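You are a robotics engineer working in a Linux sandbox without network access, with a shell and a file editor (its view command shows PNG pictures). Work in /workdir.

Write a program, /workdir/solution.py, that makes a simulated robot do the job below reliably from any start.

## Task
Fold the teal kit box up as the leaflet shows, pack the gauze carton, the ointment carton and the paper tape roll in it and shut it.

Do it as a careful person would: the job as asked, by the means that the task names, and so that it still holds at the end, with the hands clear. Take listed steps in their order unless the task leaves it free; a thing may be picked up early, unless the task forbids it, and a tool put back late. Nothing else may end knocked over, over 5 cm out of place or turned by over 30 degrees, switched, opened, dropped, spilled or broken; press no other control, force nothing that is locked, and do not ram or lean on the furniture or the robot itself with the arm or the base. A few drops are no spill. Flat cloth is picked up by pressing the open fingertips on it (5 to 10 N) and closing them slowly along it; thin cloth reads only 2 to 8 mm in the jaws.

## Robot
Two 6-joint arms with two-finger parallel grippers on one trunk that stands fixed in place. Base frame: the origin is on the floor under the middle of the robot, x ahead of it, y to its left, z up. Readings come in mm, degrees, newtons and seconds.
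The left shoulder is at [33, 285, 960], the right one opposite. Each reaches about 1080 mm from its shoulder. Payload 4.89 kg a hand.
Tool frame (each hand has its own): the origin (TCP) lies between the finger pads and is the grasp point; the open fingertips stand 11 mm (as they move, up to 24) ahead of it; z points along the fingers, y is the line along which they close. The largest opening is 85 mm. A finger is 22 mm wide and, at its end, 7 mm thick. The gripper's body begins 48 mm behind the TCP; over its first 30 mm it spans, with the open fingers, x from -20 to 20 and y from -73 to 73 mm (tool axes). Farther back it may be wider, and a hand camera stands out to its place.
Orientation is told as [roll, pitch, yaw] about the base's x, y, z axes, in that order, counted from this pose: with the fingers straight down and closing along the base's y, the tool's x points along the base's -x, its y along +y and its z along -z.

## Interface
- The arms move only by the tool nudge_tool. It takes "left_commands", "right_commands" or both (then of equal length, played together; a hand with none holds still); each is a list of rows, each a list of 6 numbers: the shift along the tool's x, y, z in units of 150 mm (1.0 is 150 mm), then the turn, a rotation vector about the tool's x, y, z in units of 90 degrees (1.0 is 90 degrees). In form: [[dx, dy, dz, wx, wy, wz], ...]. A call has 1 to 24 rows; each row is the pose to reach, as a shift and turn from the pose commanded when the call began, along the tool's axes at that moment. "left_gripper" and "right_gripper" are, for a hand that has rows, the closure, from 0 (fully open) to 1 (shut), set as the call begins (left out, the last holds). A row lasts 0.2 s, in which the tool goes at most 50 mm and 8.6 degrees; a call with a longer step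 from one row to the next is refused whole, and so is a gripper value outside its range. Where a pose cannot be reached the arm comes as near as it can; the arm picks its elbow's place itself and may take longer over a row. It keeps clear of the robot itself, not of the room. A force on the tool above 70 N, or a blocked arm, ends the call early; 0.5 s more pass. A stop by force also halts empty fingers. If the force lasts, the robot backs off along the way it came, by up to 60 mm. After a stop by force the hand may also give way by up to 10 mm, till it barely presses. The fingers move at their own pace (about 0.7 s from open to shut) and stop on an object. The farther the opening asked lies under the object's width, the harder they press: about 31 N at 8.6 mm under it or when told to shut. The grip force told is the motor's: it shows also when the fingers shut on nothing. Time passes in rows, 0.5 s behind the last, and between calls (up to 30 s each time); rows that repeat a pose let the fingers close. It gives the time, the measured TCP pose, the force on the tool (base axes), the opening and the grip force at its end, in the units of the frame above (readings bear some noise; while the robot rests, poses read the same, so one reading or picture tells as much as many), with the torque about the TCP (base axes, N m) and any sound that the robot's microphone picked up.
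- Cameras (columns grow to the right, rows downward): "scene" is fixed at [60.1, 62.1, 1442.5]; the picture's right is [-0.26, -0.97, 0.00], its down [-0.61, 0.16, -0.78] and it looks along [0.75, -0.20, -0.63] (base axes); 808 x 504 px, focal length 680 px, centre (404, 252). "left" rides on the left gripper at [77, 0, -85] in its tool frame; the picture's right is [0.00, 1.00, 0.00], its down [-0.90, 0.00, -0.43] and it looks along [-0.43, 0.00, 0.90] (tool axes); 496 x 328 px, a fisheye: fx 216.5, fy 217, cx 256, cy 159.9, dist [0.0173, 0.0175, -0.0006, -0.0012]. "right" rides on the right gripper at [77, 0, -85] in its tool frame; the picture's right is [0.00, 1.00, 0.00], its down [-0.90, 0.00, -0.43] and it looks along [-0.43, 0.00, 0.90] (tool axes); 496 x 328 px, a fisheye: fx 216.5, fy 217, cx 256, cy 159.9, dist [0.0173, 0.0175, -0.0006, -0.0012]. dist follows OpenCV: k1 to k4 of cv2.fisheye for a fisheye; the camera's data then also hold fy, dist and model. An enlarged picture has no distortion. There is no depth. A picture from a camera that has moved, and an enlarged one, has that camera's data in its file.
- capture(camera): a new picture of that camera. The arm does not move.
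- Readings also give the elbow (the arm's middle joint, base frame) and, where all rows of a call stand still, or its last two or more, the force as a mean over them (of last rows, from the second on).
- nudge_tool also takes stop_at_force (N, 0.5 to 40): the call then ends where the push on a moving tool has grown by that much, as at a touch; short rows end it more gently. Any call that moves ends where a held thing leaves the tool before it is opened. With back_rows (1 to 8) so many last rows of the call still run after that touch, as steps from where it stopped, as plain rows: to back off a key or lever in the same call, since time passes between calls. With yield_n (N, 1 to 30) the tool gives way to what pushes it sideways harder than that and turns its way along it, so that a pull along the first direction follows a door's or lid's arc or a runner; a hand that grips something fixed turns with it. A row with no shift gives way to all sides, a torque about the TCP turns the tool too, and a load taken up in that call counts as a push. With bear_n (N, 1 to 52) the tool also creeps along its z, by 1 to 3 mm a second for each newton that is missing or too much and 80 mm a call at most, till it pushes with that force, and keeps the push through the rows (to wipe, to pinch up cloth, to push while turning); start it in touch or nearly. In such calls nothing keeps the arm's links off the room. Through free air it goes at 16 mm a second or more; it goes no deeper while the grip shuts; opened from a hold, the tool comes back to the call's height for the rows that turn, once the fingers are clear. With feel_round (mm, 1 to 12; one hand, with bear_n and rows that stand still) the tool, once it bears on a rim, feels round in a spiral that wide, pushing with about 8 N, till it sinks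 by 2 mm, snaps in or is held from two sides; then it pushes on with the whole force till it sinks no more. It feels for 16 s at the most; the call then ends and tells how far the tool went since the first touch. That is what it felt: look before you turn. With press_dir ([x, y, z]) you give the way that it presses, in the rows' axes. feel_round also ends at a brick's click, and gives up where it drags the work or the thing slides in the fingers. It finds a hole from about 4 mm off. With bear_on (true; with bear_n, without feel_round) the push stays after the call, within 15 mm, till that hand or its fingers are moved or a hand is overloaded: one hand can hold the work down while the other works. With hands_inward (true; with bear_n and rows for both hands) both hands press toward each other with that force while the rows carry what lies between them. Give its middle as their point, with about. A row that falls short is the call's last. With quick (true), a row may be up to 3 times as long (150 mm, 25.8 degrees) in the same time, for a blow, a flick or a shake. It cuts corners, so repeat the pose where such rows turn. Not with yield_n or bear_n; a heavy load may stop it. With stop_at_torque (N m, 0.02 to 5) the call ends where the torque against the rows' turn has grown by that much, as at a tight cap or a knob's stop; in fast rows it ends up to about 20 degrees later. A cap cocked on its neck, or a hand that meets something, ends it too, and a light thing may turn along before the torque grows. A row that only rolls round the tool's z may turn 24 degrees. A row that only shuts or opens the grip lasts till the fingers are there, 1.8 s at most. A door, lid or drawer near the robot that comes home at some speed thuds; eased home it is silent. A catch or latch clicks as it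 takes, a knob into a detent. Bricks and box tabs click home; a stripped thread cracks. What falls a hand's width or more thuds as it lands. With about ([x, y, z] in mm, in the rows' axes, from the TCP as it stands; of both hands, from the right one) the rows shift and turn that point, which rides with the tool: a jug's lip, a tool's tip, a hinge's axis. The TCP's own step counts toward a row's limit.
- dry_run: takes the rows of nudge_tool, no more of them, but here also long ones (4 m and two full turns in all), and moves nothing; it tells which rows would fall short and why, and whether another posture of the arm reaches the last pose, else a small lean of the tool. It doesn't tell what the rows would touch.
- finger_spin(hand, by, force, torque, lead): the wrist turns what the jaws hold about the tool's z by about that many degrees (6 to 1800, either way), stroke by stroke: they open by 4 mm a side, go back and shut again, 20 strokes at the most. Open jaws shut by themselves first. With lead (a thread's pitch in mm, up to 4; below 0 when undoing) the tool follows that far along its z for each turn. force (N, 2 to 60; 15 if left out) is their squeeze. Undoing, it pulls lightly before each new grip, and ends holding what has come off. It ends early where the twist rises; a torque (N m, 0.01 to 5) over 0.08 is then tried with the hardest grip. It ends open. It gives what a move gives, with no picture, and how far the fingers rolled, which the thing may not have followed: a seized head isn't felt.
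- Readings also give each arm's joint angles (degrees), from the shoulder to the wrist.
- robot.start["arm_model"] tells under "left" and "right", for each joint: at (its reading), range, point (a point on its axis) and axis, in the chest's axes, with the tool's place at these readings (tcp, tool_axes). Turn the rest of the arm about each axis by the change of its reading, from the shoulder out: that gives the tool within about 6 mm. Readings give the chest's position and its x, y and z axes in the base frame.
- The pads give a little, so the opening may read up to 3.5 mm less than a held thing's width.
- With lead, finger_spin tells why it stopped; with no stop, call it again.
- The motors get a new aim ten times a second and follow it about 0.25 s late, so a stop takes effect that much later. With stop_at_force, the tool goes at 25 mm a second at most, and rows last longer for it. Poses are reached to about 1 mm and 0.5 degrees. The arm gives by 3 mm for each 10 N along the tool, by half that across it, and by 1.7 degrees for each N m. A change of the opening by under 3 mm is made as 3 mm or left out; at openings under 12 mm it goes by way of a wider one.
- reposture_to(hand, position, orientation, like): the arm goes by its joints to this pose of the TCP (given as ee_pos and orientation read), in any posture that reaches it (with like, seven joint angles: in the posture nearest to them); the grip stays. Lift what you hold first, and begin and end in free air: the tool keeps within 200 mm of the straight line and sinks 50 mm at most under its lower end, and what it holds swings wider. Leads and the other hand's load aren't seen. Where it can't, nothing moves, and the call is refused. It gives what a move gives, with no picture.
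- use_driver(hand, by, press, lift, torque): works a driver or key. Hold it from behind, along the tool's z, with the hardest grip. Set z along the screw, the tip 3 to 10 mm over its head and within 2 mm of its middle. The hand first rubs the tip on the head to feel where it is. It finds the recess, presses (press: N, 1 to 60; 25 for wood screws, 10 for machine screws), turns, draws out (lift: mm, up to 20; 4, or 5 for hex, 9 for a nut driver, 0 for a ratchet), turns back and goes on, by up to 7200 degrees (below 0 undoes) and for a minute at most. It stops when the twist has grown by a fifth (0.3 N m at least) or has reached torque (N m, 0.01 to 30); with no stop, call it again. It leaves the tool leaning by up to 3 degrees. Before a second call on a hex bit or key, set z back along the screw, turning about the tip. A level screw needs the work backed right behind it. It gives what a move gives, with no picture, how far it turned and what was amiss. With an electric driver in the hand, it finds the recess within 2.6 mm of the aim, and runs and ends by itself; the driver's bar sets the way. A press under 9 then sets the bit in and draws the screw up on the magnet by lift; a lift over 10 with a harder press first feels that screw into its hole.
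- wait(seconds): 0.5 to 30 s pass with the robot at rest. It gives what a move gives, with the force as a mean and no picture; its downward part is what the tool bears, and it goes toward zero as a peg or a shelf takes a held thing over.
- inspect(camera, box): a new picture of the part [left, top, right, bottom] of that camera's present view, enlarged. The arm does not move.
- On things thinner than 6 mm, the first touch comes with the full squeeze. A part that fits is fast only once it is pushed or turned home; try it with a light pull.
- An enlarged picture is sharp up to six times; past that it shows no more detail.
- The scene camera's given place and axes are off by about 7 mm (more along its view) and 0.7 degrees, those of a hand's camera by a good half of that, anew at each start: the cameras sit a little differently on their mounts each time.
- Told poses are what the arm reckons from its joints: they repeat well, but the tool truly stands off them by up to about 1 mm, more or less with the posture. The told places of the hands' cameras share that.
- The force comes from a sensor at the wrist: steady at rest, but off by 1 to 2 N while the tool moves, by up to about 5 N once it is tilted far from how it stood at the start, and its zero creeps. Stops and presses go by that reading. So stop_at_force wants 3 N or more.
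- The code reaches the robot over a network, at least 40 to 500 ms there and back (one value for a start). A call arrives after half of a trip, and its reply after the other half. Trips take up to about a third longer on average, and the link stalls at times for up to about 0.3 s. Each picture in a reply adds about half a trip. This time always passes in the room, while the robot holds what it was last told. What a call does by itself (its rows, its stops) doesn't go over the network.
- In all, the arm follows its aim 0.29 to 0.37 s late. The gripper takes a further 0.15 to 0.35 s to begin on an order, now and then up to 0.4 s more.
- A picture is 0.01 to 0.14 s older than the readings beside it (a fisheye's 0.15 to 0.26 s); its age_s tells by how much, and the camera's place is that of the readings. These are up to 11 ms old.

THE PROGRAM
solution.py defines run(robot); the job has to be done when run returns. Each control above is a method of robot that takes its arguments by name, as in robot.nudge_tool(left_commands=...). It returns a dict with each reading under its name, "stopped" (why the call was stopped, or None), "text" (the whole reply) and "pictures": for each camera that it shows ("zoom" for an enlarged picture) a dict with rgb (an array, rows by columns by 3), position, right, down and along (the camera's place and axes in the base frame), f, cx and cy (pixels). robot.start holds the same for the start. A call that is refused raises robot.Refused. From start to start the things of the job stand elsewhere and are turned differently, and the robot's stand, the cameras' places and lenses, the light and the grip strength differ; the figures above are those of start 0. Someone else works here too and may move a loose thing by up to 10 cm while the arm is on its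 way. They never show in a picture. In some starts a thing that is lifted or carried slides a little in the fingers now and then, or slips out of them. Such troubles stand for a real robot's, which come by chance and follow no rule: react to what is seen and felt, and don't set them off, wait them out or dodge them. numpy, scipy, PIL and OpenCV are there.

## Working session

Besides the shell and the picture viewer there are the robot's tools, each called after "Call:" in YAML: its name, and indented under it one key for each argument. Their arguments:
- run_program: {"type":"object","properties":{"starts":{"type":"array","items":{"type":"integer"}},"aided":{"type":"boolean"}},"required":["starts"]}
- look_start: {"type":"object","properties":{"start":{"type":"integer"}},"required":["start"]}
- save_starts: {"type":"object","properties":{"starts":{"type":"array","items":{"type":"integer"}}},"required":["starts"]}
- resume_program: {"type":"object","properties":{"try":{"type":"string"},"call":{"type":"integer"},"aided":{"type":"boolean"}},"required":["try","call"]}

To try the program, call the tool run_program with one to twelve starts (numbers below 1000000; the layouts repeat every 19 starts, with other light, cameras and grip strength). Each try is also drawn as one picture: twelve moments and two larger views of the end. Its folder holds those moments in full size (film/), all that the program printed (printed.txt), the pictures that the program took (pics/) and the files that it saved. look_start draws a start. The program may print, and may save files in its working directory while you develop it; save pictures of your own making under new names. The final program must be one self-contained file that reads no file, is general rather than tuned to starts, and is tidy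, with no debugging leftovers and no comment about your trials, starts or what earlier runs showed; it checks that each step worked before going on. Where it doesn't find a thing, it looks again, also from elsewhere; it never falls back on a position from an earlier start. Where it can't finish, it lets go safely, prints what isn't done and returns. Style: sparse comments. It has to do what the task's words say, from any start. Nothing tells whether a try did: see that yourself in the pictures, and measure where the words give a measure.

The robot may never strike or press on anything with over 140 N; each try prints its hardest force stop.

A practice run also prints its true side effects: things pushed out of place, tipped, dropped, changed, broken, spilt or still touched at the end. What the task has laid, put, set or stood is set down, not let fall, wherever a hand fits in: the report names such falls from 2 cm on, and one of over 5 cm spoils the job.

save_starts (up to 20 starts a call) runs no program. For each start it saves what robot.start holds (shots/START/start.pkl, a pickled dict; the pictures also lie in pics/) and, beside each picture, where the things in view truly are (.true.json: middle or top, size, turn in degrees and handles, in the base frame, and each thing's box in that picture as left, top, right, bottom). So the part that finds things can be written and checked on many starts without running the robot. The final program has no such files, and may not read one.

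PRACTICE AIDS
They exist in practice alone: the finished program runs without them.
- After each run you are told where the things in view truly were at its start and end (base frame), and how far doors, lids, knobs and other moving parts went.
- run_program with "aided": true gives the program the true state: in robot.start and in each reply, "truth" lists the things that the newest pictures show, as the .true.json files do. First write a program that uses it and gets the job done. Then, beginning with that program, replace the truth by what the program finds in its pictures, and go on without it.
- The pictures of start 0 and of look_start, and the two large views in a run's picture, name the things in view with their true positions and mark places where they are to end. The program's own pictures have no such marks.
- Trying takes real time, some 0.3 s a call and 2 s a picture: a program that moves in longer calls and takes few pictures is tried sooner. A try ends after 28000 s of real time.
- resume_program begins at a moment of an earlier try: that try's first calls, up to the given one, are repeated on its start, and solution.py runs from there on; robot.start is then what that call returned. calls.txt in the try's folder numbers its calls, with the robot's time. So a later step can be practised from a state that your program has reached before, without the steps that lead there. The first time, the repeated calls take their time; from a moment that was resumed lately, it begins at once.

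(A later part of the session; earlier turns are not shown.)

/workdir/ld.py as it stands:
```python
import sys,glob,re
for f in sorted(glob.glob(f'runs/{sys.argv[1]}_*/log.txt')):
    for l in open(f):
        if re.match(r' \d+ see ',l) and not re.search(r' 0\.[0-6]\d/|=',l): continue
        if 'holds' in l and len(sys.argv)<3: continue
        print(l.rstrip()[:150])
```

```bash
cd /workdir && python ld.py 081 | head -90
```

```text
#378 shift_item gauze carton
#378 shift_item gauze carton
   plan r turn 0 lean -42 [0, 0, 0, 180] [0, 190, 3, 270]
 384 gauze box -225,648,-0,-42 t0 err [-0.9  1.7] 1 z751 t0
   DROPPED at 52 -45 20
 415 gauze box 41,-30,29,38 t89 err [-0.8 -1.8] -20 z772 t90
#415 draw_free gauze carton
   plan l[38,-20,59,90,-10,10] r[-20,220,3,0,0,0]
 445 gauze box 25,9,3,-70 t0 err [-0.9  0.9] 0 z754 t180
   plan l turn 0 lean 0 [0, 0, 0, 180] [-20, 190, 3, 0]
 450 gauze box 23,10,3,-71 t0 err [0.6 1.4] 0 z754 t180
 472 gauze box -20,190,3,-2 t0 err [-0.4  0.5] -1 z754 t180
#472 shift_item gauze carton
   plan l turn 0 lean 0 [0, 0, 0, 0] [-30, -20, 3, 90]
 477 gauze box -20,190,3,0 t0 err [-0.9 -0. ] 1 z754 t180
 499 gauze box -32,-20,3,90 t0 err [1.3 1.1] 0 z754 t180
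#499 shift_item ointment carton
   plan r turn 0 lean -15 [0, 0, 0, 180] [-8, 44, 3, 180]
 503 ointm box -16,625,-0,-56 t0 err [-0.8  1.3] 0 z750 t0
   DROPPED at -25 -15 10
 536 gauze box -30,-18,3,7 t0 err [-2.1 -3. ] 7 z754 t180
 536 ointm box -28,-14,26,10 t0 err [-1.7  0.5] 1 z775 t0
   plan l turn 0 lean 0 [0, 0, 0, 0] [-8, 48, 3, 180]
 562 ointm box -8,48,3,-1 t0 err [-0.8  0.4] -0 z753 t0
#562 shift_item paper tape roll
   plan r turn 0 lean 0 [0, 0, 0, 0] [32, -10, 3, 30]
 568 paper box -325,-149,-0,-46 t0 err [-0.6 -0.2] 11 z749 t0
   DROPPED at 56 -30 0
 596 gauze box -32,-19,3,90 t0 err [-0.6  0.3] 0 z754 t180
 596 ointm box -10,49,3,-0 t0 err [-0.8  0.1] 0 z753 t0
 596 paper box 57,-28,3,75 t0 err [-0.9 -2.2] -29 z752 t0
   plan l turn 0 lean -15 [0, 0, 0, 60] [32, -18, 3, 330]
 602 paper box 56,-31,3,75 t0 err [-1.9  0.8] -29 z752 t0
 623 paper box 33,-21,3,-30 t0 err [-1.7 -0. ] 32 z752 t0
 626 gauze box -31,-21,3,89 t0 err [-1.3  1.2] 0 z754 t180
 629 ointm box -9,47,3,0 t0 err [-0.9  0.5] 0 z753 t0
 632 paper box 33,-21,3,-30 t0 err [-1.7 -0. ] 32 z752 t0
#632 shut
   plan r[180,55,0] l[0,90,0]
 653 see -45,-280,-4.9 err [1.6 0.8] 0.5 0.80/281 sd0.2 back=89(88) lid=91(93)
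#653 push_in
   plan l[0,15]
 665 see -121,-275,-5.2 err [-0.1  1.1] 0.2 0.85/166 sd0.3 lid=71(93)
 678 see1 -120,-276,-5.1 err [-1.8  1.6] 0.3 0.88/705 sd0.3 back=86(88) lid=93(93)
#678 let_go
# 678 end {'front': 89, 'top': 84, 'inner': 95, 'back': 88, 'lid': 93, 'flap': 87, 'ns': 90, 'nfe': 90, 'nbe': 91, 'nw': 97, 'fs': 90, 'ffe': 90, 'fbe
```

```bash
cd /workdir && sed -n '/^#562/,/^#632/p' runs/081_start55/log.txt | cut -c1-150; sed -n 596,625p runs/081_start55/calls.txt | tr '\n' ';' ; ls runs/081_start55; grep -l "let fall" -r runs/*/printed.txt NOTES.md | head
```

```text
#562 shift_item paper tape roll
   plan r turn 0 lean 0 [0, 0, 0, 0] [32, -10, 3, 30]
 568 paper box -325,-149,-0,-46 t0 err [-0.6 -0.2] 11 z749 t0
   holds 575 40.5 43.2 19.0
   DROPPED at 56 -30 0
 583 see -44,-276,0.1 err [-3.8  0.9] 0.5 0.73/429 sd0.5
 596 gauze box -32,-19,3,90 t0 err [-0.6  0.3] 0 z754 t180
 596 ointm box -10,49,3,-0 t0 err [-0.8  0.1] 0 z753 t0
 596 paper box 57,-28,3,75 t0 err [-0.9 -2.2] -29 z752 t0
   plan l turn 0 lean -15 [0, 0, 0, 60] [32, -18, 3, 330]
 602 paper box 56,-31,3,75 t0 err [-1.9  0.8] -29 z752 t0
   holds 609 40.5 44.0 17.2
 613 see -44,-276,0.2 err [-1.6  1.4] -0.4 0.90/408 sd0.4
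   holds 613 40.5 44.0 17.0
 620 see -45,-276,0.2 err [-1.4  1.3] -0.4 0.90/430 sd0.4
 623 paper box 33,-21,3,-30 t0 err [-1.7 -0. ] 32 z752 t0
 626 gauze box -31,-21,3,89 t0 err [-1.3  1.2] 0 z754 t180
 629 ointm box -9,47,3,0 t0 err [-0.9  0.5] 0 z753 t0
 632 paper box 33,-21,3,-30 t0 err [-1.7 -0. ] 32 z752 t0
#632 shut
596 1353.0 s capture;597 1369.2 s nudge_tool;598 1373.6 s nudge_tool;599 1375.4 s nudge_tool;600 1375.4 s inspect;601 1375.6 s inspect;602 1375.7 s inspect;603 1378.2 s nudge_tool;604 1379.8 s nudge_tool;605 1382.0 s nudge_tool;606 1383.8 s nudge_tool;607 1385.6 s nudge_tool;608 1387.6 s nudge_tool;609 1390.3 s nudge_tool;610 1392.1 s nudge_tool;611 1392.2 s inspect;612 1392.3 s capture;613 1392.5 s inspect;614 1395.7 s nudge_tool;615 1398.3 s nudge_tool;616 1400.5 s nudge_tool;617 1402.9 s nudge_tool;618 1403.0 s inspect;619 1403.1 s capture;620 1403.3 s inspect;621 1403.5 s inspect;622 1403.7 s capture;623 1403.8 s inspect;624 1404.0 s inspect;625 1404.2 s inspect;calls.txt
film
film.png
log.txt
pics
printed.txt
solution.py
states.pkl
v384.pkl
v401.pkl
v415.pkl
v421.pkl
v429.pkl
v445.pkl
v450.pkl
v461.pkl
v469.pkl
v472.pkl
v477.pkl
v488.pkl
v496.pkl
v499.pkl
v503.pkl
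v522.pkl
v536.pkl
v551.pkl
v559.pkl
v562.pkl
v568.pkl
v583.pkl
v596.pkl
v602.pkl
v613.pkl
v620.pkl
v623.pkl
v626.pkl
v629.pkl
v632.pkl
v639.pkl
v653.pkl
v658.pkl
v665.pkl
v678.pkl
```

```bash
cd /workdir && cat runs/074_start119/printed.txt | cut -c1-200; wc -l runs/074_start119/calls.txt; grep -n wait runs/074_start119/calls.txt | tail -3; sed -n 440,520p runs/074_start119/calls.txt | awk '{printf "%s:%s%s ",$1,int($2),substr($4,1,1)}'; cat runs/074_start115/printed.txt runs/074_start120/printed.txt | cut -c1-200; printf 'def run(robot):\n    robot.capture(camera="scene")\n' > solution.py
```

```text
A step has to be done again: stopped in row 17 (left hand): the force on the tool passed its limit at 70 N (the readings are from after the stop).
The gauze carton has to be taken anew: stopped in row 24 (right hand): the held thing left the tool.
A step has to be done again: the gauze carton could not be moved.
A step has to be done again: the arms cannot reach that.
A step has to be done again: the arms cannot reach that.
A step has to be done again: the arms cannot reach that.
A step has to be done again: the arms cannot reach that.
A step has to be done again: the arms cannot reach that.
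Stopped: the arms cannot reach that. Not done: packing the gauze carton, packing the ointment carton, packing the paper tape roll, shutting the box.
869 runs/074_start119/calls.txt
389:389 870.6 s wait
411:411 922.0 s wait
431:431 966.4 s wait
440:981i 441:981i 442:981i 443:984n 444:986n 445:989n 446:991n 447:993n 448:993i 449:994i 450:994i 451:1000n 452:1001n 453:1007n 454:1009n 455:1009i 456:1009i 457:1009c 458:1012n 459:1014n 460:1016n 461:1018n 462:1019n 463:1021n 464:1024n 465:1030n 466:1032n 467:1033n 468:1034i 469:1034i 470:1034i 471:1034i 472:1035i 473:1035c 474:1041n 475:1043n 476:1048n 477:1050n 478:1050i 479:1050i 480:1050i 481:1053n 482:1059n 483:1061n 484:1061i 485:1061i 486:1061i 487:1067n 488:1068n 489:1070n 490:1070i 491:1070i 492:1070i 493:1076n 494:1076c 495:1080n 496:1080c 497:1085n 498:1091n 499:1093n 500:1093c 501:1097n 502:1097c 503:1102n 504:1102c 505:1104i 506:1104i 507:1105i 508:1111n 509:1113n 510:1113i 511:1113i 512:1114i 513:1119n 514:1120n 515:1122n 516:1122i 517:1122i 518:1123i 519:1129n 520:1133n The gauze carton has to be taken anew: stopped in row 16 (right hand): the held thing left the tool.
The box is folded, packed and shut.
The gauze carton has to be taken anew: the fingers are empty.
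The box is folded, packed and shut.
```

```bash
cd /workdir && cp -r sol sol_bak081 && ls && cat solution.py && wc -l sol/*
```

```text
__pycache__
arm.py
dev.py
drop.txt
ed.py
exp
fin.py
final_067.py
final_074.py
geo.py
kin.py
ld.py
lg.py
lib0.py
mk.py
mont.py
pics
runs
shots
sol
sol_bak035
sol_bak046
sol_bak051
sol_bak062
sol_bak064
sol_bak067
sol_bak070
sol_bak074
sol_bak081
solution.py
start0
sv
t_cal.py
t_cal2.py
t_crop.py
t_df.py
t_dry.py
t_e.py
t_end.py
t_ff.py
t_fit.py
t_fs.py
t_head.py
t_hist.py
t_it.py
t_lst.py
t_ov.py
t_pk.py
t_plan.py
t_rep.py
t_res.py
t_st.py
t_sv.py
t_tp.py
t_un.py
t_w.py
t_why.py
t_x.py
tb.py
def run(robot):
    robot.capture(camera="scene")
   128 sol/d_hooks.py
   200 sol/p1_geom.py
   131 sol/p2_arm.py
   253 sol/p3_view.py
   251 sol/p4_room.py
   292 sol/p5_rig.py
   439 sol/p6_ways.py
   275 sol/p7_bench.py
   624 sol/p8_job.py
  2593 total
```

Call:
resume_program:
  try: "074_start119"
  call: 470

```text
start 119: the program ran to its end; ended at 1035 s after 1 calls; force stops 1, the hardest at 70 N; side effects: none; picture: runs/082_start119/film.png
truly, at the start (base frame, mm): teal kit box middle [658.0, -114.0, 741.0], turned -145.0 degrees; gauze carton middle [851.0, -414.0, 751.0], turned 4.0 degrees; teal kit box inside top [659.0, -116.0, 743.0], turned -145.0 degrees; ointment carton middle [1011.0, -365.0, 750.0], turned -116.0 degrees; paper tape roll middle [417.0, 71.0, 749.0], turned -15.0 degrees; teal kit box right lid wing middle [683.0, -334.0, 741.0], turned to 0.0 degrees (shut 90.0, open 0.0); teal kit box right back ear middle [619.0, -261.0, 741.0], turned to 0.0 degrees (shut 90.0, open 0.0); teal kit box left front ear middle [695.0, 34.0, 741.0], turned to -0.0 degrees (shut 90.0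, open 0.0); teal kit box lid middle [768.0, -271.0, 741.0], turned to 0.0 degrees (shut 90.0, open 0.0); teal kit box inner wall middle [570.0, 11.0, 741.0], turned to 0.0 degrees (shut 90.0, open 0.0); teal kit box lid flap middle [819.0, -343.0, 741.0], turned to 0.0 degrees (shut 90.0, open 0.0); teal kit box wall top middle [586.0, -12.0, 741.0], turned to -0.0 degrees (shut 90.0, open 0.0); teal kit box right side middle [563.0, -181.0, 741.0], turned to 0.0 degrees (shut 90.0, open 0.0); teal kit box front wall middle [601.0, -34.0, 741.0], turned to -0.0 degrees (shut 90.0, open 0.0); teal kit box back wall middle [714.0, -195.0, 741.0], turned to -0.0 degrees (shut 90.0, open 0.0); teal kit box left side middle [752.0, -48.0, 741.0], turned to 0.0 degrees (shut 90.0, open 0.0)
truly, at the end (base frame, mm): teal kit box middle [528.0, -187.0, 741.0], turned -135.0 degrees; gauze carton middle [551.0, -102.0, 802.0], turned 23.0 degrees; teal kit box inside top [530.0, -189.0, 743.0], turned -135.0 degrees; ointment carton middle [1011.0, -365.0, 750.0], turned -116.0 degrees; paper tape roll middle [417.0, 71.0, 749.0], turned -15.0 degrees; teal kit box wall top middle [478.0, -137.0, 790.0], turned to 84.3 degrees (shut 90.0, open 0.0); teal kit box left front ear middle [522.0, -93.0, 765.0], turned to 89.6 degrees (shut 90.0, open 0.0); teal kit box left side middle [593.0, -123.0, 766.0], turned to 90.3 degrees (shut 90.0, open 0.0); teal kit box inner wall middle [481.0, -140.0, 767.0], turned to 94.8 degrees (shut 90.0, open 0.0); teal kit box front wall middle [476.0, -135.0, 766.0], turned to 89.4 degrees (shut 90.0, open 0.0); teal kit box left back ear middle [623.0, -191.0, 765.0], turned to 91.6 degrees (shut 90.0, open 0.0); teal kit box right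 front ear middle [434.0, -181.0, 765.0], turned to 89.6 degrees (shut 90.0, open 0.0); teal kit box right side middle [464.0, -252.0, 766.0], turned to 90.3 degrees (shut 90.0, open 0.0); teal kit box right back ear middle [533.0, -282.0, 765.0], turned to 91.4 degrees (shut 90.0, open 0.0); teal kit box back wall middle [598.0, -257.0, 744.0], turned to 6.6 degrees (shut 90.0, open 0.0); teal kit box left lid wing middle [723.0, -263.0, 773.0], turned to 100.0 degrees (shut 90.0, open 0.0)
truly, parts that move: teal kit box right lid wing turns from 90 (shut) to 0 (open) degrees: 0 at the start, 0 to 160.5 on the way, 96 at the end; teal kit box right back ear turns from 90 (shut) to 0 (open) degrees: 0 at the start, -45.1 to 153.8 on the way, 91.4 at the end; teal kit box left front ear turns from 90 (shut) to 0 (open) degrees: -0 at the start, -42.4 to 156.5 on the way, 89.6 at the end; teal kit box lid turns from 90 (shut) to 0 (open) degrees: 0 at the start, -1.1 to 0 on the way, -0.5 at the end; teal kit box inner wall turns from 90 (shut) to 0 (open) degrees: 0 at the start, -0.1 to 109 on the way, 94.8 at the end; teal kit box lid flap turns from 90 (shut) to 0 (open) degrees: 0 at the start, 0 to 110.2 on the way, 64.6 at the end; teal kit box wall top turns from 90 (shut) to 0 (open) degrees: -0 at the start, -0 to 98.6 on the way, 84.3 at the end; teal kit box right side turns from 90 (shut) to 0 (open) degrees: 0 at the start, 0 to 150.7 on the way, 90.3 at the end
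```

```bash
cd /workdir && cat sol/p8_job.py
```

```text
# ---------------------------------------------------------------- the job

# How far a crease is bent at first, and the least angle at which it should come to rest.
BENDS = {'far side': 160, 'near side': 157, 'far wing': 172, 'near wing': 169,
         'flap': 112, 'front': 90, 'top': 97, 'back': 90}
EAR_BEND = 156
ENOUGH = {'side': 84, 'ear': 87, 'front': 35, 'top': 35, 'back': 20, 'wing': 89, 'flap': 50}
SPRING = 0.6  # the share of a bend that stays after it has been held for a while
EARS = ('far front ear', 'near front ear', 'far back ear', 'near back ear')
TRAY_STEPS = ('far side', 'near side', *EARS, 'front', 'top', 'inner')
LID_STEPS = ('back', 'far wing', 'near wing', 'flap')
STEPS = (*TRAY_STEPS, *LID_STEPS, 'lid')
AT_REST = {'side': 90, 'ear': 93, 'front': 45, 'top': 50, 'inner': 97, 'back': 34, 'wing': 98, 'flap': 60, 'lid': 92}
LID_FLAT = {'back': 4, 'lid': 0}
SPRUNG = [dict(front=front, top=top, inner=share * top)
          for front in (0, 15, 28, 40, 46, 52) for top in (0, 15, 30, 40, 50, 60, 75) for share in (0.05, 0.3, 0.9)]
AJAR = [dict(back=back, lid=lid, flap=60 if lid < 85 else 87)
        for back in range(4, 90, 7) for lid in range(1, 95, 7) if lid < back + 25]
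TRAY_PLACES = {
    GAUZE: [(x, y, 2 * SKIN, yaw, 0) for x in (-38, -30) for y in (-20, -10) for yaw in range(0, 360, 90)],
    OINTMENT: [(x, y, 2 * SKIN, yaw, abs(x) / 20) for x in (-22, -8, 8, 22) for y in (44, 48) for yaw in (0, 180)],
    TAPE: [(x, y, 2 * SKIN, yaw, 40 * (x < 30 or y > 0)) for x in (-40, -15, 10, 32, 40, 48)
           for y in (-26, -18, -10, 15, 40) for yaw in range(0, 360, 30)],
}


def kind(name):
    return name.split()[-1]


def ways_for(name, angles, bend=None):
    """The ways of the working and of the helping hand for the step that folds this panel."""
    bend = bend or BENDS.get(name, EAR_BEND)
    x, y = np.sign(PANELS[name].corners[0, :2])
    if name == 'lid':
        return shut_ways(angles), guide_ways(angles)
    if name != 'back':
        angles = angles | {'back': 0, 'lid': 0}
    if name in ('top', 'inner'):
        holding = press_ways(on_card((0, 25, 0), (0, 42, 1)), swept(angles | {'top': 80}, 'front', 90))
        return top_ways(angles) if name == 'top' else roll_ways(angles), holding
    if kind(name) in ('side', 'wing'):
        y = 0 if kind(name) == 'side' else 204
        worker = flip_ways(angles, name, bend, y)
        if x < 0 and angles[name] < 45:
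            return worker, seesaw_ways(angles, name, bend, y)
        spots = (0, y, 0), (-20 * x, y, 1)
    elif kind(name) == 'ear':
        worker, spots = ear_ways(angles, name, bend), ((-10 * x, -20 * y, 0), (-35 * x, -35 * y, 1.5))
    else:
        worker = lift_ways(angles, name, bend)
        spots = ((0, 215, 0), (-10, 190, 1)) if name == 'flap' else ((10, 5 * y, 0), (0, -22 * y, 1))
    return worker, press_ways(on_card(*spots), swept(angles, name, bend))


def after(name, angle=None):
    """How the hinges that a step moves stand after it, when its panel comes to rest at this or the usual angle."""
    angle = AT_REST[kind(name)] if angle is None else angle
    pushed_back = min(0, 3.3 * (83 - angle))
    more = {'side': dict.fromkeys(family(name)[1:], pushed_back),
            'top': {'front': 50, 'inner': 2},
            'inner': dict.fromkeys(('front', 'near side', 'far side', *EARS[:2]), 90) | {'top': 83},
            'lid': {'back': 88, 'flap': 87}}
    return {name: angle} | more.get(kind(name), {})


class Job(Bench):
    def __init__(self, robot):
        super().__init__(robot)
        self.stations, self.coming = {}, []
        self.bends = BENDS | dict.fromkeys(EARS, EAR_BEND)

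    def station(self, along, direction):
        """The box's pose at a place along the table's edge, with its lid away from the robot or toward it."""
        return self.table @ frame(np.diag([1, direction, 1]), (-EDGE, along, 0))

    def direction(self, T):
        return np.sign(T[:3, 1] @ self.table[:3, 1])

    def along(self, T):
        return apply(np.linalg.inv(self.table), T[:3, 3])[1]

    def places(self):
        return np.arange(self.ends[0] + 100, self.ends[1] - 180, 22.0)

    def step_costs(self, name, angles, direction):
        """How hard a step is at and around each of the places."""
        ways, walls, places = ways_for(name, angles), self.walls()[:4], self.places()
        costs = np.full(len(places), NEVER)
        for k, along in enumerate(places):
            T = self.station(along, direction)
            low, high = np.sort(apply(np.linalg.inv(self.table) @ T, [-177 * Y, 300 * Y])[:, 1])
            if low > self.ends[0] - 50 and high < self.ends[1] - 15:
                costs[k] = choose(T, walls, *ways, keep=40)[0] + 2 * len(self.in_the_way([T]))
        if costs.min() >= NEVER:
            raise NoWay(f'no place on the table suits the step for the {name}')
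        padded = np.pad(np.minimum(costs, costs.min() + 100), 1, constant_values=costs.min() + 100)
        return np.convolve(padded, [0.3, 0.4, 0.3], 'valid') + NEVER * (costs >= NEVER)

    def plan_stations(self):
        """For each step, the place along the edge where the arms do it easily, with few moves in between."""
        places = self.places()
        moving = 14 * (places[:, None] != places) + np.abs(places[:, None] - places) / 60
        totals, angles, choices = np.abs(places - self.along(self.box.T)) / 60, Box(np.eye(4)).angles, []
        for name in STEPS:
            direction = self.direction(self.box.T) if name in TRAY_STEPS else 1
            choices.append((name, direction, (totals + moving).argmin(1)))
            totals = (totals + moving).min(1) + self.step_costs(name, angles, direction)
            angles = angles | after(name) | (LID_FLAT if name in LID_STEPS else {})
        best = totals.argmin()
        for name, direction, came_from in reversed(choices):
            self.stations[name], best = self.station(places[best], direction), came_from[best]
        stops = [self.box.T] + [self.stations[name] for name in STEPS]
        self.coming = [T for start, goal in zip(stops, stops[1:]) if not np.allclose(start, goal)
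                       for T in self.way_between(start, goal)]

    def change_station(self, name):
        """Picks another place for a step that the arms cannot do where the box is."""
        direction, away = self.direction(self.stations[name]), np.abs(self.places() - self.along(self.box.T))
        costs = self.step_costs(name, self.box.angles, direction) + away / 60 + 30 * (away < 30)
        self.stations[name] = self.station(self.places()[costs.argmin()], direction)

    def way_between(self, start, goal):
        """The box's poses from one place to another; it turns round with its lid toward the leaflet."""
        inverse, middle = np.linalg.inv(self.table), 113 * Y
        first, last = inverse @ start, inverse @ goal
        turn = wrap(heading(first[:3, 1]) - heading(last[:3, 1]) - 60) + 60
        inward = apply(inverse, self.leaflet[:3, 3])[0] + 235 + EDGE
        poses = []
        for t in np.linspace(0, 1, 8 + int(abs(turn) / 10))[1:]:
            bulge = np.sin(np.radians((1 - t) * turn)) - (1 - t) * np.sin(np.radians(turn))
            place = (1 - t) * apply(first, middle) + t * apply(last, middle) + inward * bulge * X
            poses.append(self.table @ frame(rot((1 - t) * turn * Z) @ last[:3, :3], place) @ frame(p=-middle))
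        return poses

    def room_at(self, points, poses):
        """How far points of the table stay from the flat blank at these poses."""
        blocks = [b for T in poses for b in moved_blocks(T, card({}))]
        return clearance(np.asarray(points)[:, None], np.zeros(1), blocks)

    def in_the_way(self, poses, margin=30.0):
        inside = self.lying_on('base') if self.is_rolled() else ()
        return [name for name, pose in self.seen().items() if name not in inside
                and self.room_at(apply(pose, item_balls(name)[:, :3] * [1, 1, 0]), poses).min() < 10 + margin]

    def clear_way(self, poses):
        """Sets aside the items that the box would meet at these poses."""
        for name in self.in_the_way(poses, margin=15):
            self.sight(name)
            if name in self.in_the_way(poses, margin=15):
                self.shift_item(name, self.free_places(name, poses + self.coming))

    def is_at(self, goal, across, along):
        """Whether the box is that near to this pose, across the table's edge and along it."""
        marks = [(0, -130, 0), (0, 290, 0)]
        off = (apply(self.box.T, marks) - apply(goal, marks)) @ self.table[:3, :2]
        return (np.abs(off) < (across, along)).all()

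    def slide(self, goal):
        """Brings the box to this pose, unless it is near enough."""
        if np.linalg.det(goal @ self.box.T) < 0:
            self.box = self.box.mirrored()
        if self.is_at(goal, 7, 16):
            return
        for _ in range(12):
            poses = self.way_between(self.box.T, goal)
            self.clear_way(poses)
            if self.is_rolled():
                self.carry(poses)
            else:
                self.drag(goal)
            if self.is_at(goal, 4.5, 12):
                return
        raise Failed('the box could not be slid to its place')

    def drag(self, goal):
        """Slides the blank toward this pose with a finger on its base and one on its lid."""
        distance, angle = gap(self.box.T, goal)
        share = min(1.1, 110 / max(distance, 1), 22 / max(angle, 1))
        strokes = [blend(np.eye(4), np.linalg.inv(self.box.T) @ goal, t * share) for t in np.linspace(0, 1, 6)[1:]]
        ways = []
        for y, inward in ((-40, 40), (232, -40)):
            spots = [(x, y + d, abs(x) / 15 + abs(d) / 15) for x in (0, -35, -70) for d in (0, inward)
                     if apply(np.linalg.inv(self.table) @ self.box.T, (x, y + d, 0))[0] < -20]
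            if not spots:
                raise NoWay('the blank hangs too far over the edge')
            ways.append(press_ways(on_card(*spots[:2]), card(self.box.angles), strokes=strokes))
        first, first_stages, second, second_stages = self.approach(*ways)
        stages = {first: first_stages, second: second_stages}
        depths = self.press({h: s[1][0] for h, s in stages.items()}, force=10)
        self.rig.move({h: [shifted(pose, -depths[h] * Z) for pose in s[2]] for h, s in stages.items()}, step=8, rest=2)
        self.lift_off(HANDS)
        self.update(self.box.T @ blend(np.eye(4), strokes[-1], 0.9))
        self.locate()

    def carry(self, poses):
        """Slides the tray by its front wall through these poses, or through the first of them that are in reach."""
        rig = self.rig
        for count in (len(poses), len(poses) * 2 // 3, len(poses) // 3):
            motions = [np.linalg.inv(self.box.T) @ T for T in poses[:count]]
            ways = carry_ways(motions)
            if choose(self.box.T, self.walls(), ways)[1]:
                break
        hand, (_, down, way) = self.approach(ways)
        rig.move({hand: down}, step=14, rest=2)
        rig.grip(hand, 4)
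        rig.move({hand: way}, step=12, turn=4, rest=2)
        rig.grip(hand, 35)
        self.lift_off([hand])
        self.update(self.box.T @ motions[-1])
        self.locate()

    def stands(self, name):
        angles = self.box.angles
        return angles[name] + (angles['inner'] if name == 'top' else 0) >= ENOUGH[kind(name)]

    def crease(self, name):
        """Bends a panel past its angle and holds it there, so that it springs back to where it should stand."""
        if not self.stands(name):
            self.fold(name, self.bends[name], hold=10)
            missing = AT_REST[kind(name)] - self.box.angles[name]
            if 0 < missing < 20:
                self.bends[name] = min(self.bends[name] + min(missing / SPRING, 8), 174)
        return self.stands(name)

    def raise_wall(self, name):
        if not self.stands(name):
            self.fold(name, self.bends[name])
        return self.stands(name)

    def fold(self, name, bend, hold=0):
        """One hand holds the box down while the other bends a panel and lets it go again."""
        rig, angles = self.rig, self.box.angles
        ways = ways_for(name, angles, bend)
        worker, (_, outside, start, up, back, out), helper, stages = self.approach(*ways)
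        hinges = [*after(name), 'back'] if name in LID_STEPS else list(after(name))
        guesses = [after(name, a) for a in np.arange(angles[name], AT_REST[kind(name)] + 12, 4)]
        self.doubts = hinges, SPRUNG if name in family('front') else guesses
        if ways[1].opening:
            _, down, tilted, flat, off = stages
            rig.move({helper: down}, rest=1)
            rig.move({helper: tilted, worker: outside}, turn=3, rest=1)
            rig.move({worker: start}, step=8, rest=1)
            rig.move({helper: flat}, turn=3, rest=1)
        else:
            self.press({helper: stages[1][0]}, force=20 if name in ('front', 'back') else 15)
            rig.move({worker: outside}, step=18, rest=1)
            rig.move({worker: start})
            off = stages[0]
        rig.move({worker: up}, step=6, rest=1)
        if hold:
            rig.wait(hold)
        rig.move({worker: back})
        rig.move({worker: out}, step=15)
        rig.move({helper: off}, step=15, rest=2)
        rig.trail = []
        self.update(self.box.T, after(name))
        self.locate()

    def lay_lid_flat(self):
        """The wings and the flap can only be worked on a lid that lies on the table."""
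        if self.lid_height() > 22:
            holding = press_ways(on_card((0, -10, 0), (0, 15, 1)), card(self.box.angles))
            worker, (above, down), helper, stages = self.approach(lower_ways(self.box.angles), holding)
            self.doubts = ['back', 'lid'], sweep('back', range(0, 41, 4))
            self.press({helper: stages[1][0]})
            self.rig.move({worker: [*down, shifted(down[-1], -2 * Z)]}, step=8, rest=1)
            self.rig.wait(8)
            self.rig.move({worker: above}, step=15)
            self.lift_off([helper])
            self.update(self.box.T, LID_FLAT)
            self.locate()
        return self.lid_height() < 30

    def lid_height(self):
        return apply(panel_frame('lid', self.box.angles), 204 * Y)[2]

    def roll_over(self):
        """Rolls the inner wall over the ears and presses its tabs into their slots."""
        rig = self.rig
        if not (self.stands('front') and self.stands('top')):
            self.fold_panel('front')
            self.fold_panel('top')
            self.slide(self.stations['inner'])
        if not self.is_rolled():
            worker, (_, upright, down, out), helper, stages = self.approach(*ways_for('inner', self.box.angles))
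            self.doubts = ['front'], [*SPRUNG, after('inner')]
            self.press({helper: stages[1][0]})
            rig.move({worker: upright[0]}, step=18, rest=1)
            rig.move({worker: upright}, step=6)
            for pose, (opening, _, _) in zip(down, ROLL_ARC):
< truncated lines 292-312 >
...ses):
        """Places on the table, in its axes, that are well clear of the box at these poses and of the other things."""
        spots = grid(np.arange(-470, -50, 30), np.arange(self.ends[0] + 70, self.ends[1] - 70, 30), [0])
        points = apply(self.table, spots)
        reach = np.min([np.linalg.norm((points - ARM_BASE * MIRROR[h])[:, :2], axis=1) for h in HANDS], 0)
        room = np.minimum(self.room_at(points, poses) - 30,
                          clearance(points[:, None] + 5 * Z, np.zeros(1), self.walls(but=name))) - SIZES[name][0] / 2
        costs = (strain(room - 10, 70) + np.maximum(reach - 780, 0) / 10
                 + np.linalg.norm(points - self.items[name][:3, 3], axis=1) / 100)
        if costs.min() >= NEVER:
            raise NoWay(f'there is no free place for the {name}')
        return [(*spots[k], yaw, costs[k]) for k in np.argsort(costs)[:16] if costs[k] < NEVER
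                for yaw in range(0, 360, 30)]

    def place_axes(self, in_box):
        return self.box.T if in_box else self.table

    def other_items(self, name):
        return [item_block(n, np.linalg.inv(self.box.T) @ T, 1) for n, T in self.seen().items() if n != name]

    def plan_shift(self, name, places, in_box):
        """The easiest way to take an item to one of the places: its grasp, the hand, and the two parts of the move.
        None where it cannot be grasped at all."""
        pose, walls, best, reached = self.items[name], self.walls(but=name), (NEVER, None), False
        sides, others = card(self.box.angles, WALLS), self.other_items(name)
        in_tray = self.is_rolled() and name in self.lying_on('base')
        around = moved_blocks(np.linalg.inv(pose) @ self.box.T, [GROUND, *sides, *(others if in_tray else ())])
        around = higher_than(8, around)
        for grasp in grasps(name) if pose[2, 2] > 0.55 else ():
            cost = abs(grasp.lean) / 8
            if cost >= best[0]:
                continue
            take, put = grasp.taking(around, in_tray), grasp.putting(places, others + sides if in_box else ())
            for hand in HANDS:
                placed = taken = choose(pose, walls, take, hands=[hand])
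                if taken[1]:
                    placed = choose(self.place_axes(in_box), walls[:4] if in_box else walls, put, hands=[hand])
                total, reached = cost + taken[0] + placed[0], reached or taken[1]
                if total < best[0]:
                    best = total, (grasp, hand, (take, taken[2]), (put, placed[2]))
        if reached and best[1] is None:
            raise NoWay(f'the arms cannot bring the {name} there')
        return best[1]

    def draw_near(self, name):
        """Drags an item that cannot be grasped where it lies some way toward a free place."""
        rig, place = self.rig, self.items[name][:3, 3]
        way = apply(self.table, self.free_places(name, [self.box.T])[0][:3]) - place
        way = unit(way * [1, 1, 0]) * np.clip(np.linalg.norm(way), 40, 110)
        T = frame(rot(heading(place - ARM_BASE * [1, np.sign(place[1]), 1]) * Z), place)
        ways = pull_ways(name, way @ T[:3, :3])
        _, hand, choice, _ = choose(T, self.walls(but=name), ways)
        if hand is None:
            raise NoWay(f'the {name} is out of reach')
        above, touch, along = (in_room(T, stage)[0] for stage in ways.make(*choice))
        rig.travel({hand: above}, self.obstacles(), {hand: 0})
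        depth = self.press({hand: touch}, force=7)[hand]
        rig.move({hand: shifted(along, -depth * Z)}, step=6, rest=1)
        self.lift_off([hand])
        self.items[name] = shifted(self.items[name], way)
        self.sight(name)

    def draw_free(self, name):
        """Drags an item by its top toward open room. One that leans slides down; one on its edge falls flat."""
        pose = np.linalg.inv(self.box.T) @ self.items[name]
        around = higher_than(12, card(self.box.angles, WALLS)) + self.other_items(name)
        middle = apply(pose, SIZES[name][2] / 2 * Z)
        skin = middle + surface(name)[0] @ pose[:3, :3].T
        top = np.max(skin[np.linalg.norm((skin - middle)[:, :2], axis=1) < 17, 2])
        ways = np.array([42 * rot(turn * Z)[0] for turn in range(0, 360, 15)])
        room = sum(np.minimum(clearance(skin + share * ways[:, None], np.zeros(1), around), 18)
                   for share in (0.2, 0.6, 1, 1.3))
        outward = apply(np.linalg.inv(self.table) @ self.box.T, middle + ways)[:, 0]
        downhill = ways @ pose[:3, 2] if pose[2, 2] > 0.2 else np.abs(ways @ pose[:3, 2])
        way = ways[np.argmax(room + 2 * downhill - np.maximum(outward + 40, 0) / 2)]
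        spots = on_card((-20, 220, 0), (-20, 185, 1)) if middle[1] < 75 else [(-20, -70.5, WALL_TOP, 0)]
        holding = press_ways(spots, around, most=30) if name in self.lying_on(*FLOORS) else None
        dragging = press_ways([(*middle[:2], top, 0)], around, most=20, strokes=[frame(p=way)])
        hand, (_, touch, along), *helper = self.approach(dragging, holding)
        if helper:
            self.press({helper[0]: helper[1][1][0]})
        self.rig.move({hand: shifted(touch[0], 5 * Z)}, step=8, rest=2)
        self.rig.rub(hand, along[0][:3, 3] - touch[0][:3, 3], force=5)
        self.lift_off([hand, *helper[:1]])
        self.take_stock(name)

    def shift_item(self, name, places, in_box=False):
        """Picks an item up and sets it down at one of the places (x, y, z, yaw, cost) of the table or the box."""
        rig = self.rig
        for attempt in range(8):
            plan = self.plan_shift(name, places, in_box)
            if plan is None:
                if in_box and attempt > 2 and self.packed(name):
                    return
                out_of_reach = self.lies_flat(name) and name not in self.lying_on(*FLOORS)
                (self.draw_near if out_of_reach else self.draw_free)(name)
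                continue
            grasp, hand, (take, taking), (put, putting) = plan
            before = self.items[name]
            rig.travel({hand: in_room(before, take.make(*taking)[0][0])}, self.obstacles(), {hand: take.opening})
            arrived = rig.target[hand]
            self.sight(name)
            if max(gap(before, self.items[name])) > 12 or max(gap(arrived, rig.target[hand])) > 1:
                continue
            before, (above, down, up) = self.items[name], put.make(*putting)
            try:
                self.take(hand, grasp, *(in_room(before, stage) for stage in take.make(*taking)[1:]))
                self.items[name] = None
                rig.travel({hand: in_room(self.place_axes(in_box), above[0])}, self.obstacles(), step=25)
                if in_box:
                    self.confirm()
                    rig.travel({hand: in_room(self.box.T, above[0])}, self.obstacles(), step=25)
                T = self.place_axes(in_box)
                self.put(hand, grasp, in_room(T, down), in_room(T, up))
            except Slipped as trouble:
                print(f'The {name} has to be taken anew: {trouble}.')
                self.items[name] = frame(p=[*rig.pose(hand)[:2, 3], self.table[2, 3]])
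                rig.load[hand] = ()
                rig.grip(hand, max(rig.opening[hand], grasp.width + 12))
                self.lift_off([hand])
                self.take_stock(name)
                continue
            except Failed:
                self.items[name], self.stale = before, True
                raise
            self.items[name] = in_room(T, frame(rot(putting[3] * Z), putting[:3]))
            self.locate()
            return self.sight(name)
        raise Failed(f'the {name} could not be moved')

    def take(self, hand, grasp, down, up):
        rig = self.rig
        rig.move({hand: down[:2]}, step=15, rest=1)
        if rig.move({hand: down[2]}, step=5, stop_at_force=6):
            if gap(rig.pose(hand), down[2])[0] > 5:
                raise Slipped('the fingers met something on their way down')
            rig.move({hand: blend(rig.pose(hand), down[1], 0.15)})
        for opening in np.arange(grasp.width + 5.5, grasp.width - 10, -GRIP_STEP):
            rig.grip(hand, opening)
            if rig.squeeze(hand) > FELT and opening < grasp.width:
                break
        if rig.width(hand) > grasp.width + 3.5:
            raise Slipped('the fingers hold something too wide')
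        rig.load[hand] = grasp.load
        rig.move({hand: up}, step=10, rest=2)
        rig.check_grip(hand)

    def put(self, hand, grasp, down, up):
        rig = self.rig
        rig.check_grip(hand)
        if not rig.move({hand: down[1]}, step=5, stop_at_force=6):
            rig.move({hand: shifted(down[2], -1.5 * Z)}, step=2.5, stop_at_force=4)
        if rig.pose(hand)[2, 3] > down[2][2, 3] + 14:
            raise Failed(f'the {grasp.name} met something on its way down')
        rig.load[hand] = ()
        rig.grip(hand, grasp.width + 8)
        rig.trail = []
        rig.move({hand: up}, step=12, rest=2)
        rig.trail = []

    def packed(self, name):
        """Whether an item lies in the tray, clear of the places that the lid's wings and flap will take."""
        if self.items[name] is None:
            return False
        middles = apply(np.linalg.inv(self.box.T) @ self.items[name], item_balls(name)[:, :3])
        return (middles - 10 > (-80, -58, -9)).all() and (middles + 10 < (80, 72, 47)).all()

    def pack(self, name):
        if self.stale or self.items[name] is None:
            self.take_stock(name)
        if not self.packed(name):
            try:
                self.shift_item(name, TRAY_PLACES[name], in_box=True)
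            except NoWay:
                self.rig.draw_back()
                lid = [(x, 190, 2 * SKIN, yaw, 0) for x in (-20, 0, 20) for yaw in range(0, 360, 30)]
                self.shift_item(name, lid, in_box=True)
        return self.packed(name)

    def shut(self):
        if not self.is_shut():
            self.swing_lid()
        return self.stays_shut()

    def swing_lid(self):
        """Swings the lid over and tucks its flap in behind the front wall."""
        rig = self.rig
        ways = ways_for('lid', self.box.angles)
        pusher, (_, under, up, over, flap_in, home, out), guide, (_, hold, leaning, upright, off) = self.approach(*ways)
        self.doubts = ['lid', 'back'], AJAR
        depth = self.press({guide: hold[0]})[guide]
        leaning, upright = ([shifted(pose, -depth * Z) for pose in stage] for stage in (leaning, upright))
        rig.move({pusher: under[0]}, step=18, rest=1)
        rig.move({pusher: under[1]})
        rig.move({pusher: up}, step=12)
        rig.move({pusher: over, guide: leaning}, rest=1)
        rig.move({pusher: flap_in, guide: upright}, step=4, turn=3, rest=1)
        rig.move({guide: off}, step=6)
        rig.move({pusher: home}, step=4, rest=2)
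        rig.move({pusher: out}, step=6, rest=2)
        rig.trail = []
        self.update(self.box.T, after('lid'))
        self.locate()

    def is_shut(self):
        return self.box.angles['back'] > 80 and self.box.angles['back'] + self.box.angles['lid'] > 175

    def stays_shut(self):
        """A lid that seems to be ajar gets a second look, from several sides."""
        if not self.is_shut():
            self.doubts = ['lid', 'back'], AJAR
            self.locate(thorough=True)
        return self.is_shut()

    def push_in(self):
        """Pushes the shut box all the way onto the table."""
        distance = self.overhang() + 25
        if distance > 15:
            hand, (_, down, way, off) = self.approach(push_ways(distance))
            self.rig.move({hand: down}, step=15, rest=1)
            self.rig.move({hand: way}, step=6, rest=1)
            self.rig.move({hand: off})
            self.lift_off([hand])
            self.update(self.box.T @ frame(p=-distance * X))
            self.doubts = ['lid'], sweep('lid', range(50, 86, 7))
            self.locate()
        return self.overhang() < 0

    def overhang(self):
        return apply(np.linalg.inv(self.table), self.box.corners(['base']))[:, 0].max()

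    def persist(self, action, *names, station=None):
        """Tries a step till it has worked. After trouble the hands draw back and the box is looked for again."""
        trouble, self.shunned = None, []
        for _ in range(6):
            try:
                self.chosen = []
                if trouble:
                    self.rig.draw_back()
                    self.locate()
                if station and isinstance(trouble, NoWay):
                    self.change_station(station)
                trouble = None
                if station:
                    self.slide(self.stations[station])
                if action(*names):
                    return
            except Failed as error:
                trouble = error
                self.shunned += self.chosen
                print(f'A step has to be done again: {error}.')
                self.note_trouble(error)
        raise trouble or Failed('it did not come out as it should')

    def note_trouble(self, error):
        pass

    def prepare(self):
        self.survey()
        self.plan_stations()
        self.persist(lambda: self.clear_way(self.coming) or True)

    def fold_panel(self, name):
        if name == 'inner':
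            self.persist(self.roll_over, station=name)
        elif name in ('front', 'top', 'back'):
            self.persist(self.raise_wall, name, station=name)
        else:
            self.persist(self.crease, name, station=name)
        if name in LID_STEPS:
            self.persist(self.lay_lid_flat)

    def put_in(self, name):
        self.persist(self.pack, name, station='lid')

    def close(self):
        for name in SIZES:
            self.sight(name)
            self.put_in(name)
        if not all(map(self.packed, SIZES)):
            raise Failed('not all items lie in the tray')
        self.persist(self.shut, station='lid')
        self.persist(self.push_in)
        if not self.stays_shut():
            raise Failed('the lid has come up again')

    def let_go(self):
        """Takes both hands well clear of the box."""
        self.rig.draw_back()
        if self.leaflet is not None:
            self.park(HANDS)


def run(robot):
    job = Job(robot)
    steps = [('finding the things', job.prepare)]
    steps += [(f'folding the {name} panel', job.fold_panel, name) for name in STEPS[:-1]]
    steps += [(f'packing the {name}', job.put_in, name) for name in SIZES]
    steps += [('shutting the box', job.close)]
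    try:
        while steps:
            _, action, *names = steps[0]
            action(*names)
            steps.pop(0)
        print('The box is folded, packed and shut.')
    except (Failed, robot.Refused) as trouble:
        print(f"Stopped: {trouble}. Not done: {', '.join(step[0] for step in steps)}.")
    try:
        job.let_go()
    except (Failed, robot.Refused) as trouble:
        print(f'The hands could not go to rest: {trouble}.')
```

```bash
cd /workdir && sed -n 455,500p runs/074_start119/calls.txt | cut -c1-200; cat runs/074_start119/printed.txt
```

```text
455 1009.2 s inspect
456 1009.4 s inspect
457 1009.6 s capture
458 1012.7 s nudge_tool
459 1014.3 s nudge_tool
460 1016.4 s nudge_tool
461 1018.2 s nudge_tool
462 1019.9 s nudge_tool
463 1021.9 s nudge_tool
464 1024.6 s nudge_tool
465 1030.2 s nudge_tool
466 1032.4 s nudge_tool
467 1033.9 s nudge_tool
468 1034.0 s inspect
469 1034.2 s inspect
470 1034.4 s inspect
471 1034.8 s inspect
472 1035.0 s inspect
473 1035.2 s capture
474 1041.8 s nudge_tool
475 1043.2 s nudge_tool
476 1048.3 s nudge_tool
477 1050.1 s nudge_tool
478 1050.2 s inspect
479 1050.4 s inspect
480 1050.6 s inspect
481 1053.9 s nudge_tool
482 1059.4 s nudge_tool
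483 1061.2 s nudge_tool
484 1061.3 s inspect
485 1061.5 s inspect
486 1061.7 s inspect
487 1067.5 s nudge_tool
488 1068.4 s nudge_tool
489 1070.2 s nudge_tool
490 1070.3 s inspect
491 1070.5 s inspect
492 1070.7 s inspect
493 1076.0 s nudge_tool
494 1076.1 s capture
495 1080.5 s nudge_tool
496 1080.7 s capture
497 1085.3 s nudge_tool
498 1091.0 s nudge_tool
499 1093.1 s nudge_tool
500 1093.2 s capture
A step has to be done again: stopped in row 17 (left hand): the force on the tool passed its limit at 70 N (the readings are from after the stop).
The gauze carton has to be taken anew: stopped in row 24 (right hand): the held thing left the tool.
A step has to be done again: the gauze carton could not be moved.
A step has to be done again: the arms cannot reach that.
A step has to be done again: the arms cannot reach that.
A step has to be done again: the arms cannot reach that.
A step has to be done again: the arms cannot reach that.
A step has to be done again: the arms cannot reach that.
Stopped: the arms cannot reach that. Not done: packing the gauze carton, packing the ointment carton, packing the paper tape roll, shutting the box.
```

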